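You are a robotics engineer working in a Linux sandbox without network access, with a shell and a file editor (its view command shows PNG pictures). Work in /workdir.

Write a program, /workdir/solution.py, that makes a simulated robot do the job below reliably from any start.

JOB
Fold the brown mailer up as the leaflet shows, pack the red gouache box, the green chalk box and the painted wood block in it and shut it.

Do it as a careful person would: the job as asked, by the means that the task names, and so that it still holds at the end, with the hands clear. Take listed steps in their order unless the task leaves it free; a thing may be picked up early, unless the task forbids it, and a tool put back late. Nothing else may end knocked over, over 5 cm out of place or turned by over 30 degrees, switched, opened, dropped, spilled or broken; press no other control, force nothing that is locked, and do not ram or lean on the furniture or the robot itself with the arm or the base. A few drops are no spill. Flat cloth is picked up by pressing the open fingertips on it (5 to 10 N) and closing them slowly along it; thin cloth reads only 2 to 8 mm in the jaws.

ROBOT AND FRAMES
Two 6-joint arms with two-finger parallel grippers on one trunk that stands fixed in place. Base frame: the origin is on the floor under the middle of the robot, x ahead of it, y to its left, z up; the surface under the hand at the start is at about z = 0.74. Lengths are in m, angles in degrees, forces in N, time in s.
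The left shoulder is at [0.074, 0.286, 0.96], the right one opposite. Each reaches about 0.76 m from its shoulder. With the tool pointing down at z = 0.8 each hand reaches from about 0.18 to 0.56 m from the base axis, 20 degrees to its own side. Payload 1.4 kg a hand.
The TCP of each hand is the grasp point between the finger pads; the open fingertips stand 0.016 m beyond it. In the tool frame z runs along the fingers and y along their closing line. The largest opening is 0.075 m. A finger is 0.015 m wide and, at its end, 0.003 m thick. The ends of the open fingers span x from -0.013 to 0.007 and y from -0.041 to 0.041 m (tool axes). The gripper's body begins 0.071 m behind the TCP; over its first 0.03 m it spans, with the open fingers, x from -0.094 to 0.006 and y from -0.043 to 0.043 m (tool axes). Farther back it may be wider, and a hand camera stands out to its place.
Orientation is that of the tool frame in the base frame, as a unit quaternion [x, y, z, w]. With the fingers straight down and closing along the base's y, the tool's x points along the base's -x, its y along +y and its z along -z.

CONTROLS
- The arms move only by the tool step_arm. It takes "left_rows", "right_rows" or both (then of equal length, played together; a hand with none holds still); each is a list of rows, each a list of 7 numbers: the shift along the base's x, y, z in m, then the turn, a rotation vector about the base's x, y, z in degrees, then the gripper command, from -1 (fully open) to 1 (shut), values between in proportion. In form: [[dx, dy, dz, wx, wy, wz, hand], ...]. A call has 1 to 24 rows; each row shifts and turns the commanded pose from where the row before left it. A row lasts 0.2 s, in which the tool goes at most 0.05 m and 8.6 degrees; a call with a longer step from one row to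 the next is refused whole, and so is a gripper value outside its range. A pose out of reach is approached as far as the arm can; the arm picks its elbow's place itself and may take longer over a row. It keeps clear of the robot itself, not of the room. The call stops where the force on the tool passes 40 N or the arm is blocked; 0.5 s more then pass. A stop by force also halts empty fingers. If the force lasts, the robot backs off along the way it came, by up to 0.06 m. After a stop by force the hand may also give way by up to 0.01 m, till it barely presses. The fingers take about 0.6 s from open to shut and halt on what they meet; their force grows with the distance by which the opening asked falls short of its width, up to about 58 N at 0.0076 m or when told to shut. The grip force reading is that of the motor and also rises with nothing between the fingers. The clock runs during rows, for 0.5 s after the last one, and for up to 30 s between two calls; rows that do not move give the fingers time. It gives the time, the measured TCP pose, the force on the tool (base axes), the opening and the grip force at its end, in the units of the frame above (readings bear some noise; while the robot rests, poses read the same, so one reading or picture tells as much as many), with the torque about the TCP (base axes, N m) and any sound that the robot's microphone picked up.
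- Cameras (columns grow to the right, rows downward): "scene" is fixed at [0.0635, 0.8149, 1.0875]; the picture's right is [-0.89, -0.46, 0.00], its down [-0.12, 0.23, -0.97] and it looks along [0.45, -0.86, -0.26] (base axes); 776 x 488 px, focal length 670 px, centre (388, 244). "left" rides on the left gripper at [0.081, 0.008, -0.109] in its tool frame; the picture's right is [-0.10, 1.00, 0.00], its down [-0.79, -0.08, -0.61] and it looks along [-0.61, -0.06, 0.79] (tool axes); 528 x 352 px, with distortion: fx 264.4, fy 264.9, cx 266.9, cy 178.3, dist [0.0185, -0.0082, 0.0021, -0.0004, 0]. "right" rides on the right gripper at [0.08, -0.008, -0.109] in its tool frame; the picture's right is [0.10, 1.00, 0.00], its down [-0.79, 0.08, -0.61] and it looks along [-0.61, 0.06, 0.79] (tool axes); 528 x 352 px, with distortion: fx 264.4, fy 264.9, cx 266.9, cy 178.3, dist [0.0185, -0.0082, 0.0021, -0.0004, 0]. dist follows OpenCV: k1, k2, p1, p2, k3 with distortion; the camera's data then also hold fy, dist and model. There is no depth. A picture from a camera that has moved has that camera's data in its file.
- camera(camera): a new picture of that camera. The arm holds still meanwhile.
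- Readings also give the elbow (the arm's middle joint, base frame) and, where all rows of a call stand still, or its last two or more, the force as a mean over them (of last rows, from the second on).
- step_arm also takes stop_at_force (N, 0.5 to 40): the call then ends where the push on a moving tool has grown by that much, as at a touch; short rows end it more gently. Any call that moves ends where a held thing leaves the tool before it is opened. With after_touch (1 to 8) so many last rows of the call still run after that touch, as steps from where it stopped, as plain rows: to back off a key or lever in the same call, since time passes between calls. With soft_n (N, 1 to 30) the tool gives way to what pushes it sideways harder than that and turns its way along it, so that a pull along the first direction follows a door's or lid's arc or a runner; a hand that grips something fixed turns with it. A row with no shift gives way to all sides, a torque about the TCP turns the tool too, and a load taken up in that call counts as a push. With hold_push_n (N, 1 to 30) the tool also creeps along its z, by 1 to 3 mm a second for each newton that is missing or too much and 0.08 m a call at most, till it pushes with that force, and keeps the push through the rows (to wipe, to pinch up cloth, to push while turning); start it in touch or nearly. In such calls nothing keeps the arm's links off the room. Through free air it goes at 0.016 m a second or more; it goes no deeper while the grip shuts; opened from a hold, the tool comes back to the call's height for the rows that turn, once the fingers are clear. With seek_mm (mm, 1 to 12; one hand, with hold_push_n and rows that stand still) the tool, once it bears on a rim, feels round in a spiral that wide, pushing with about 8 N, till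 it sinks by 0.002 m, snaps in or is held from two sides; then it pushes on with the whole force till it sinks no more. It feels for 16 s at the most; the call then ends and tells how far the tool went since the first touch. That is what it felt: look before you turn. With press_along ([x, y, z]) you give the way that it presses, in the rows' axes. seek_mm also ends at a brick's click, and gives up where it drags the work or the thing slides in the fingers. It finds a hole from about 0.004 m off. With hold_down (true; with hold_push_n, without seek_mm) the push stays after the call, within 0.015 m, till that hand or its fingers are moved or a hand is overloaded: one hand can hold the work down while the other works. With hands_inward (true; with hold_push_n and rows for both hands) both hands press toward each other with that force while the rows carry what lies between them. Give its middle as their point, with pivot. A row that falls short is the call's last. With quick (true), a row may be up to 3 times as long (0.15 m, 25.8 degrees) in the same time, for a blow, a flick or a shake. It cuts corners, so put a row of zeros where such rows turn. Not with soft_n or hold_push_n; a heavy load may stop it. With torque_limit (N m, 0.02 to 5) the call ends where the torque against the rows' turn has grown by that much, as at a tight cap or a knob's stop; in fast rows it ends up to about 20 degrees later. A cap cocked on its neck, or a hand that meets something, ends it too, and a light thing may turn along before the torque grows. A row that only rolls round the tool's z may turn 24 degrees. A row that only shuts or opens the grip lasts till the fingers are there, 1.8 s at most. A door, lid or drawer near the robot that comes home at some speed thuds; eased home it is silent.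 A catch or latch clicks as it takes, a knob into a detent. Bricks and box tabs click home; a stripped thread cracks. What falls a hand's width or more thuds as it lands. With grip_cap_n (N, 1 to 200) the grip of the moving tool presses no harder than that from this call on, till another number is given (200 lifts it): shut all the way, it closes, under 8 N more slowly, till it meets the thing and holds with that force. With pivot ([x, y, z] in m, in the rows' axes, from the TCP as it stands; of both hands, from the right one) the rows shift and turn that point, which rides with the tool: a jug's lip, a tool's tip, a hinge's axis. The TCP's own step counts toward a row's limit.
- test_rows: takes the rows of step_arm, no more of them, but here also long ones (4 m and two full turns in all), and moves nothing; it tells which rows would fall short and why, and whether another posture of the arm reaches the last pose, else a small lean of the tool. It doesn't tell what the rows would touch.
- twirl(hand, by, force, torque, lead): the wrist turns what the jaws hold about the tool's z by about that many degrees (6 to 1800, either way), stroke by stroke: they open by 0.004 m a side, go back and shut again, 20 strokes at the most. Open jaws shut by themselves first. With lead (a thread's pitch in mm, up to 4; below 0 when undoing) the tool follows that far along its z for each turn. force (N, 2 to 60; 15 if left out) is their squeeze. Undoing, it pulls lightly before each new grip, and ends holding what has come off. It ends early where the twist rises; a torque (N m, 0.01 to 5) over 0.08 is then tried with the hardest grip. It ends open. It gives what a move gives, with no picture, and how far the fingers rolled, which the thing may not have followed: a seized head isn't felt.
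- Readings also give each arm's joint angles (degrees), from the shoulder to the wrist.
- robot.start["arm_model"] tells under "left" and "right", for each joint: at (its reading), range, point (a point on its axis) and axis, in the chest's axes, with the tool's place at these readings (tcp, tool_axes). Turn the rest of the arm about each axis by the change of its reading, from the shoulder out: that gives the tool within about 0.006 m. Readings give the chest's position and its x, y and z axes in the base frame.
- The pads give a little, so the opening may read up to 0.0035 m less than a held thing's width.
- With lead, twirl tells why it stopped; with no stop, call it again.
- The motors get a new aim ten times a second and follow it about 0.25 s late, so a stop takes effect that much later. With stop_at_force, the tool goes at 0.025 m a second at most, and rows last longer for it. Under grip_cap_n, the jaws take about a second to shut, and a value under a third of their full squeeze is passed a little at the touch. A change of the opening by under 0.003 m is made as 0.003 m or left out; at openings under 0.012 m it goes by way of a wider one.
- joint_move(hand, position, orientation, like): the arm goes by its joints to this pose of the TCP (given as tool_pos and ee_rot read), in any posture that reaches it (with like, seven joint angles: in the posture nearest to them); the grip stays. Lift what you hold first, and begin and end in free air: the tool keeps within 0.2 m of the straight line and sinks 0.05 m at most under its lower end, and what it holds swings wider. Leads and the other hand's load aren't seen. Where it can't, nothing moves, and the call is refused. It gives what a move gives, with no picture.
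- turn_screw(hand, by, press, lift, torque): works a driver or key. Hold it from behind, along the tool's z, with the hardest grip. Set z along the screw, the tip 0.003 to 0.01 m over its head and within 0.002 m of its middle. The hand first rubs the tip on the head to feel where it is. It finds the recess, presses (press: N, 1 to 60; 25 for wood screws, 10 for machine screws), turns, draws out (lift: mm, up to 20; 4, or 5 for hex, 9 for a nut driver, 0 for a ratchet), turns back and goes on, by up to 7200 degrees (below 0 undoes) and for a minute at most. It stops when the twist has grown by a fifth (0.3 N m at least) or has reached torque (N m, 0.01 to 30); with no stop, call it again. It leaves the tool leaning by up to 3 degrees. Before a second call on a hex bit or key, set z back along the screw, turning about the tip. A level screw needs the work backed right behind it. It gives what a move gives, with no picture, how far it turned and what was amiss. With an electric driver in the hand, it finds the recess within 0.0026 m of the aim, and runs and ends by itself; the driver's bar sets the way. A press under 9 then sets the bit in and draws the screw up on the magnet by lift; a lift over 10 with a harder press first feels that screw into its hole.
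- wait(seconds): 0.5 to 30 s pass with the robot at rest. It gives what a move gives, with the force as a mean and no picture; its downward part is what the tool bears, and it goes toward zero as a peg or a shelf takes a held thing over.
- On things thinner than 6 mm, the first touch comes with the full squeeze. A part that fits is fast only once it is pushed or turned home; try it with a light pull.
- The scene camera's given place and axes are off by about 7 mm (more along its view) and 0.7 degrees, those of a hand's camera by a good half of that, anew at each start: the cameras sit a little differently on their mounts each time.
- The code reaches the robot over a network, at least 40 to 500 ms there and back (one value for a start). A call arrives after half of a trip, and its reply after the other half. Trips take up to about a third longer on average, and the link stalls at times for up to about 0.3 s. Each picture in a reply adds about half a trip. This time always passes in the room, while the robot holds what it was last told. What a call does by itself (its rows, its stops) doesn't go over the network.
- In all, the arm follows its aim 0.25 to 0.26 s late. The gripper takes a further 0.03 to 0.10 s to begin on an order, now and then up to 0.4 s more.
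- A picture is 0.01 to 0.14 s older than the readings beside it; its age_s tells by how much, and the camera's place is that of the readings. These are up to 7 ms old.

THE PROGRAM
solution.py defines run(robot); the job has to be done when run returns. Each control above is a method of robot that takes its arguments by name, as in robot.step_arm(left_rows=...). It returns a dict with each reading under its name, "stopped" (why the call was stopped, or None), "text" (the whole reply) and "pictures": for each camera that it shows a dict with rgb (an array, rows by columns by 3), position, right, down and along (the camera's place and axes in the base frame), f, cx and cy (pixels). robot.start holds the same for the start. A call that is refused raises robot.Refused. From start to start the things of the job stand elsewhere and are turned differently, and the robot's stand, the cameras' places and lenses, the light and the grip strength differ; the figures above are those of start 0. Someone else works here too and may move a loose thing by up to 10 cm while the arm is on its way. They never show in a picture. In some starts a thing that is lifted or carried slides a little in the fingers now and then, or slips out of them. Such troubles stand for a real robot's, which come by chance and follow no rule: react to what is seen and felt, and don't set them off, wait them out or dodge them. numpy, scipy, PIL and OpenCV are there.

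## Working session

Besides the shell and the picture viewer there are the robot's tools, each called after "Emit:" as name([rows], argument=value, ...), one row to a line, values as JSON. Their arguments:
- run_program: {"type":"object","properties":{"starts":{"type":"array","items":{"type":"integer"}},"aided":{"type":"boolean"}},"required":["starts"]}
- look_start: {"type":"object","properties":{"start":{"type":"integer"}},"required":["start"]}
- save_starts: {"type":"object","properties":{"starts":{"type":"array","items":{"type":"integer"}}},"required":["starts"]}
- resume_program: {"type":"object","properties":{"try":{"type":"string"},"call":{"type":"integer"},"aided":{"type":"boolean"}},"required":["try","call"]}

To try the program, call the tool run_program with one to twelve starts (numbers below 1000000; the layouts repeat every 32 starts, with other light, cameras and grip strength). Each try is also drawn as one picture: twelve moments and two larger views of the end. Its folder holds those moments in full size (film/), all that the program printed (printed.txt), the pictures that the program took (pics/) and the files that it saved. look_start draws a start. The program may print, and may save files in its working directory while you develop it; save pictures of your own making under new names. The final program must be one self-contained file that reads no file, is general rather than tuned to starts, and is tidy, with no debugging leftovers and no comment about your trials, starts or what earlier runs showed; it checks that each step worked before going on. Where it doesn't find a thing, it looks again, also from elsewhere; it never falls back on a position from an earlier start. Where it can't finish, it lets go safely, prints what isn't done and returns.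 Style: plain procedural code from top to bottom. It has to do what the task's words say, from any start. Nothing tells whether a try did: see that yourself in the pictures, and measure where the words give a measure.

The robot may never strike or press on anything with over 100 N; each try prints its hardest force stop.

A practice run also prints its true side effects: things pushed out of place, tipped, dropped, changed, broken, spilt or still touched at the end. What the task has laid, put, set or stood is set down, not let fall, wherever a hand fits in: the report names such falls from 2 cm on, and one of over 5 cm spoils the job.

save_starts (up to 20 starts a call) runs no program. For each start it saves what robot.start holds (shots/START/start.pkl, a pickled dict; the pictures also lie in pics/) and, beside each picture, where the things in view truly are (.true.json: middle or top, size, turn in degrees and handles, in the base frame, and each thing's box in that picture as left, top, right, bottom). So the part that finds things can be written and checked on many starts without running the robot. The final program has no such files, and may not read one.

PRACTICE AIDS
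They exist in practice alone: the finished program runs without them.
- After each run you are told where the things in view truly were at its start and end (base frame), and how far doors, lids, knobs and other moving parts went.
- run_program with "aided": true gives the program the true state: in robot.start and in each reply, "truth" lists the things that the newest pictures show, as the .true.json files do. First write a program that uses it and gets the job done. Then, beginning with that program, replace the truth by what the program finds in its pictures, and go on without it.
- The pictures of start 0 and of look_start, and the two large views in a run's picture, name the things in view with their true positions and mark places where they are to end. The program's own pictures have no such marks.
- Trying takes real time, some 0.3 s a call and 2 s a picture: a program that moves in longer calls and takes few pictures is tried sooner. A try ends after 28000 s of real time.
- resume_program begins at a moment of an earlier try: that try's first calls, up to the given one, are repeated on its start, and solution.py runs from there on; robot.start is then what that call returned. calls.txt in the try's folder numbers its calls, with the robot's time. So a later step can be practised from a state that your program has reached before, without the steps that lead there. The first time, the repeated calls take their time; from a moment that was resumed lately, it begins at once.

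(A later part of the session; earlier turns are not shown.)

```bash
cd /workdir && ./last 200 | tail -n +6
```

```text
164 367 level  l e(1,-4,3) w2 F(0,0,0) g62 lt=14 lI=65 lO=90
165 370 land   r e(-1,5,0) w2 F(-1,1,8) g27 F=78
166 371 drag   r e(2,5,1) w2 F(-4,3,8) g27 F=92
167 373 pinch  r e(5,0,1) w1 F(-3,3,5) g2 lI=68 rbe=89 rfe=88 B=78 box(2,-5,0)
168 375 stroke r e(7,2,4) w2 F(-3,4,19) g3 rbe=91 rfe=91 lW=-3 B=91
169 377 rolled l e(1,-5,2) w1 F(-3,1,2) g48 lI=114
170 380 STOP stopped in row 8 (left hand): the held thing left the tool; the comman lI=134 lt=26
172 384 shut   l e(5,2,4) w2 F(0,-1,16) g8 lI=124 lt=56 |90.5 55.7 123.7|
173 386 soft   l e(0,6,-2) w2 F(-4,-2,30) g9 lI=120 lt=59 |90.4 59.4 120.2|
174 389 lean   l e(-2,2,-4) w2 F(-3,2,28) g14 lI=113 lt=67 |90.2 66.9 113.0|
175 392 lean+  l e(1,4,2) w2 F(1,-4,22) g10 lI=111 |90.0 68.3 111.1|
176 394 open   l e(-3,2,-5) w2 F(-3,1,29) g18 lI=105 lt=71 |89.7 70.6 105.3|
177 398 soft   l e(-2,3,-5) w2 F(-3,2,36) g13 |89.8 69.8 106.3|
178 399 hard   l e(-1,6,-3) w2 F(-5,5,27) g9 lt=76 |90.3 75.9 104.4|
179 402 old    l e(0,8,-3) w3 F(-1,1,25) g20 lI=86 lt=94 |90.3 94.2 86.2| [heard: click, click]
180 405 free   l e(3,8,0) w2 F(2,0,-2) g0 F=88
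MARK first call 180 real 554
181 408 free   r e(-1,11,0) w2 F(2,0,-1) g0 rfe=85 box(-1,-5,1)
182 414 grip   l e(-7,-1,-8) w3 F(2,0,13) g9 F=90 box(-7,-11,-3)
185 424 top    r e(2,-22,-6) w5 F(0,0,-1) g60 rbe=80 box(-8,-8,-4)
188 435 top    r e(-5,10,-6) w2 F(-2,5,2) g60 rI=48 rt=17
189 437 set    r e(-5,5,-1) w2 F(2,-1,-1) g60 rI=20 rt=2
191 446 in     r e(-5,1,-3) w2 F(-2,2,3) g59 rt=15 rI=43 rO=90 rfe=90 rbe=90
192 448 level  r e(-1,-2,4) w2 F(-1,1,0) g62 rt=20 rI=58
193 450 rolled r e(-4,-1,-2) w2 F(-2,2,2) g48 rI=114 rO=88 rt=19 B=89 box(-6,-7,-3)
194 452 STOP stopped in row 11 (right hand): the held thing left the tool; the comm rI=132 rO=90 rt=30
196 456 shut   r e(3,5,6) w2 F(-3,-3,21) g8 rI=122 rt=57 |90.4 57.1 122.4|
197 458 soft   r e(-2,7,2) w2 F(-5,-4,35) g8 |90.4 58.2 121.3|
198 461 lean   r e(0,4,0) w2 F(-8,3,32) g13 rI=90 rt=91 |90.3 90.9 89.5| [heard: click, click]
199 464 free   r e(-2,1,-2) w1 F(3,0,0) g0
200 466 STOP stopped in row 3 (left hand): the force on the tool passed its limit a lt=92 box(-7,-5,-3)
201 469 free   l e(1,8,1) w2 F(2,0,-2) g0 rI=88 box(-7,-2,-3)
204 469 full   rt=92 lt=92 rO=90 rfe=90 lfe=90 lO=90 rI=88 lI=88 rbe=90 lbe=90 box(-7,-2,-3)
      top+1=92 top-1=92 out+1=90 fro+1=90 fro-1=90 out-1=90 inn+1=88 inn-1=88 bac+1=90 bac-1=90 lid=-1 tips up [121, 120]
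MARK sides call 204 real 1043
```

```bash
cd /workdir; ls; wc -l *.py
```

```text
__pycache__
acts.py
avg.py
cal1.py
cal10.py
cal2.py
cal3.py
cal4.py
cal5.py
cal6.py
cal7.py
cal8.py
cal9.py
cal_obs.pkl
clr.py
col.py
dev.py
devrun.py
dry.py
env.py
fing.py
fing2.py
fit0.py
g1.py
g2.py
geo.py
guard.py
k1.py
kin0.py
lag.py
last
loc.py
motion.py
pics
plot.py
rect.py
runs
sheet.py
shots
sim.py
solution.py
start0
states
steps.py
t1.py
t1b.py
t2.py
t3.py
t4.py
t5.py
t6.py
t7.py
t8.py
t9.py
v
vision.py
    62 acts.py
    22 avg.py
    37 cal1.py
    15 cal10.py
    31 cal2.py
    34 cal3.py
    18 cal4.py
    13 cal5.py
    22 cal6.py
    31 cal7.py
     8 cal8.py
    59 cal9.py
    33 clr.py
    11 col.py
   144 dev.py
   120 devrun.py
     9 dry.py
    16 env.py
    18 fing.py
    41 fing2.py
    46 fit0.py
    14 g1.py
    45 g2.py
    18 geo.py
    17 guard.py
    14 k1.py
    15 kin0.py
    12 lag.py
    49 loc.py
   224 motion.py
     9 plot.py
    19 rect.py
    12 sheet.py
   230 sim.py
    16 solution.py
   420 steps.py
     7 t1.py
     3 t1b.py
     6 t2.py
     9 t3.py
    13 t4.py
    16 t5.py
     7 t6.py
    13 t7.py
     6 t8.py
     6 t9.py
   286 vision.py
  2276 total
```

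```bash
cd /workdir; cat motion.py
```

```text
import re
import numpy as np
from scipy.spatial.transform import Rotation

HANDS = {1: 'left', -1: 'right'}       # a hand is named by the sign of y on its side
TABLE = 740.0
FINGER_TIP = 16.0
OPEN = 75.0
LIMITS = np.array([[-148, 173], [-88, 118], [2, 175], [-88, 88], [2, 178], [-118, 118.0]])
STIFFNESS = np.array([80, 80, 80, 10, 10, 10.0])
FRICTION_LAG = np.array([0.3, 1.45, 1.0, 1.7, 1.5, 1.8])
FLANGE = np.array([[0, 0, 1.0], [0, 1, 0], [-1, 0, 0]])
PALM = np.array([6, 0, -87.0])
DOWN = np.diag([-1.0, 1, -1])
state = {}


def note(tag, hand=None): pass


class Trouble(Exception):
    pass


def sin(angle):
    return np.sin(np.radians(angle))


def cos(angle):
    return np.cos(np.radians(angle))


def rot_x(angle):
    c, s = cos(angle), sin(angle)
    return np.array([[1, 0, 0], [0, c, -s], [0, s, c]])


def rot_y(angle):
    c, s = cos(angle), sin(angle)
    return np.array([[c, 0, s], [0, 1, 0], [-s, 0, c]])


def rot_z(angle):
    c, s = cos(angle), sin(angle)
    return np.array([[c, -s, 0], [s, c, 0], [0, 0, 1]])


def turn_vector(rot):
    return Rotation.from_matrix(rot).as_rotvec(degrees=True)


def turn_matrix(vector):
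    return Rotation.from_rotvec(vector, degrees=True).as_matrix()


def wrap(angle, period=360):
    return (angle + period / 2) % period - period / 2


def forward(hand, q):
    rot = rot_z(-hand * q[0])
    pos = np.array([60, 300 * hand, 960.0]) + rot @ [20, 0, 0]
    rot = rot @ rot_y(q[1])
    pos = pos + rot @ [0, 0, 264]
    rot = rot @ rot_y(q[2] - 90)
    pos = pos + rot @ [245, 0, 60]
    rot = rot @ rot_y(q[3])
    pos = pos + rot @ [74, 0, 0]
    rot = rot @ rot_z(hand * (q[4] - 90)) @ rot_x(-hand * q[5])
    return pos + rot @ [166.3, 0, -44], rot @ FLANGE


def room_in_joints(q):
    return min((q - LIMITS[:, 0]).min(), (LIMITS[:, 1] - q).min())


def inverse(hand, pos, rot):
    wrist = pos - 166.3 * rot[:, 2] - 44 * rot[:, 0] - [60, 300 * hand, 960]
    azimuth = np.degrees(np.arctan2(wrist[1], wrist[0]))
    m = rot_z(-azimuth) @ rot @ FLANGE.T
    pitch, yaw, roll = np.degrees([np.arctan2(-m[2, 0], m[0, 0]), np.arcsin(m[1, 0]), np.arctan2(-m[1, 2], m[1, 1])])
    out, up = np.hypot(wrist[0], wrist[1]) - 20 - 74 * cos(pitch), wrist[2] + 74 * sin(pitch)
    span, forearm = np.hypot(out, up), np.hypot(245, 60)
    rise = np.arctan2(up, out) + np.arccos(min(1, (264 ** 2 + span ** 2 - forearm ** 2) / (528 * span)))
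    dip = np.degrees(np.arctan2(60, 245) - np.arctan2(up - 264 * np.sin(rise), out - 264 * np.cos(rise)))
    rise = np.degrees(rise)
    q = np.array([-hand * azimuth, 90 - rise, dip + rise, pitch - dip, 90 + hand * yaw, -hand * roll])
    return q, min(room_in_joints(q), 264 + forearm - span)


def tip_of(hand, q):
    pos, rot = forward(hand, q)
    return pos + FINGER_TIP * rot[:, 2], rot


def reading(hand, name):
    return np.array(state['reply'][HANDS[hand] + '_' + name])


def read_pose(hand):
    return 1000 * reading(hand, 'tool_pos'), Rotation.from_quat(reading(hand, 'ee_rot')).as_matrix()


def read_joints(hand):
    return inverse(hand, *read_pose(hand))[0]


def true_tip(hand, q):
    at, rot = tip_of(hand, q + state[hand]['offsets'])
    return at + state[hand]['shift'], rot


def read_tip(hand):
    return true_tip(hand, read_joints(hand))


def read_gap(hand):
    return 1000 * float(reading(hand, 'finger_gap'))


def start_from_readings(hand):
    arm = state[hand]
    at, rot = read_tip(hand)
    gap = arm['aim']['gap'] if 'aim' in arm else read_gap(hand)
    arm.update(command=(*read_pose(hand), gap), joints=read_joints(hand), heading=np.zeros(6))
    arm['aim'] = dict(at=at, rot=rot, gap=gap, push=np.zeros(3), contact=np.zeros(3))


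def path(hand, keys):
    points = [state[hand]['aim']]
    for key in keys:
        first = points[-1]
        last = {name: np.asarray(key.get(name, first[name]), float) for name in first}
        turn = turn_vector(last['rot'] @ first['rot'].T)
        rows = int(np.ceil(max(np.linalg.norm(last['at'] - first['at']) / key.get('step', 35), np.linalg.norm(turn) / 7,
                               abs(last['gap'] - first['gap']) / 25, key.get('rows', 1))))
        for t in np.arange(1, rows + 1) / rows:
            point = {name: first[name] + t * (last[name] - first[name]) for name in ('at', 'gap', 'push', 'contact')}
            points.append(dict(point, rot=turn_matrix(t * turn) @ first['rot']))
    return points[1:]


def joints_for(hand, at, rot):
    """Joint angles that put the fingertips at a place. Where a joint's range ends, the tool is tilted a little."""
    sideways = np.cross(at - [60, 300 * hand, 0], [0, 0, 1])
    for tilt in sorted(range(-15, 16), key=abs):
        tilted = turn_matrix(tilt * sideways / np.linalg.norm(sideways)) @ rot
        q, margin = inverse(hand, at - FINGER_TIP * tilted[:, 2], tilted)
        margin = min(margin, room_in_joints(q - state[hand]['offsets']) - 2)
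        if margin > 0:
            state['margin'] = min(state.get('margin', 99), margin - abs(tilt))
            return q
    raise Trouble('a place is out of reach of the %s arm %s %s %s' % (HANDS[hand], at.round(), q.round(), margin))


def command_for(hand, point):
    arm = state[hand]
    q = joints_for(hand, point['at'] - arm['shift'], point['rot'])
    contacts = np.array([at + rot @ point['contact'] for at, rot in (tip_of(hand, q + 0.01 * axis) for axis in np.eye(7, 6))])
    levers = (contacts[:6] - contacts[6]) / np.radians(0.01) / 1000
    q = q - arm['offsets']
    arm['heading'] = np.clip(arm['heading'] + (q - arm['joints']) / 0.25, -1, 1)
    arm['joints'], arm['aim'] = q, point
    lead = FRICTION_LAG * arm['heading'] + np.degrees(levers @ point['push'] / STIFFNESS)
    return forward(hand, np.clip(q + lead, *(LIMITS + [0.3, -0.3]).T))


def rows_through(poses):
    """Rows that take each hand through its commanded poses, and for each row the number of the pose that it heads for."""
    rows, targets = {hand: [] for hand in poses}, []
    for i in range(1, max(map(len, poses.values()))):
        steps = {}
        for hand, p in poses.items():
            a, b = p[min(i - 1, len(p) - 1)], p[min(i, len(p) - 1)]
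            steps[hand] = (b[0] - a[0]) / 1000, turn_vector(b[1] @ a[1].T), np.clip(1 - 2 * b[2] / OPEN, -1, 1)
        parts = int(max(max(np.linalg.norm(shift) / 0.049, np.linalg.norm(turn) / 8.5) for shift, turn, _ in steps.values())) + 1
        targets += [i] * parts
        for hand, (shift, turn, grip) in steps.items():
            rows[hand] += [np.r_[shift / parts, turn / parts, grip].tolist()] * parts
    return rows, targets


def play(poses, options):
    """Gives the number of the pose at which the robot stopped, or None."""
    rows, targets = rows_through(poses)
    for first in range(0, len(targets), 24):
        reply = state['robot'].step_arm(**{HANDS[hand] + '_rows': rows[hand][first:first + 24] for hand in rows}, **options)
        state['reply'] = reply
        if reply['stopped'] or 'out of reach' in reply['text']:
            row = re.search(r'row (\d+)', reply['text'])
            return targets[first + (int(row[1]) - 1 if row else 0)]


def between(first, last, count):
    turn = turn_vector(last[1] @ first[1].T)
    return [(first[0] + t * (last[0] - first[0]), turn_matrix(t * turn) @ first[1], last[2]) for t in np.linspace(0, 1, count + 1)]


def move_both(keys, **options):
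    """After a stop the robot takes its measured poses as commanded ones, so both hands go on from there."""
    poses = {hand: [state[hand]['command']] + [(*command_for(hand, point), point['gap']) for point in path(hand, keys[hand])] for hand in keys}
    for hand in keys:
        state[hand]['command'] = poses[hand][-1]
    for attempt in range(4):
        stop = play(poses, options)
        if stop is None:
            return
        reason = state['reply']['text'].split('\n')[-1]
        note('STOP ' + reason[:70])
        if not state['reply']['stopped'] or (attempt and 'left the tool' not in reason):
            break
        rest = {hand: poses.get(hand, [])[stop:] or [state[hand]['command']] for hand in HANDS}
        poses = {hand: between(read_pose(hand), rest[hand][0], 4) + rest[hand][1:] for hand in HANDS}
    for hand in HANDS:
        start_from_readings(hand)
    raise Trouble('a move was cut short: ' + reason)


def move(hand, *keys, **options):
    move_both({hand: keys}, **options)


def pause(seconds):
    state['reply'] = state['robot'].wait(seconds=seconds)
```

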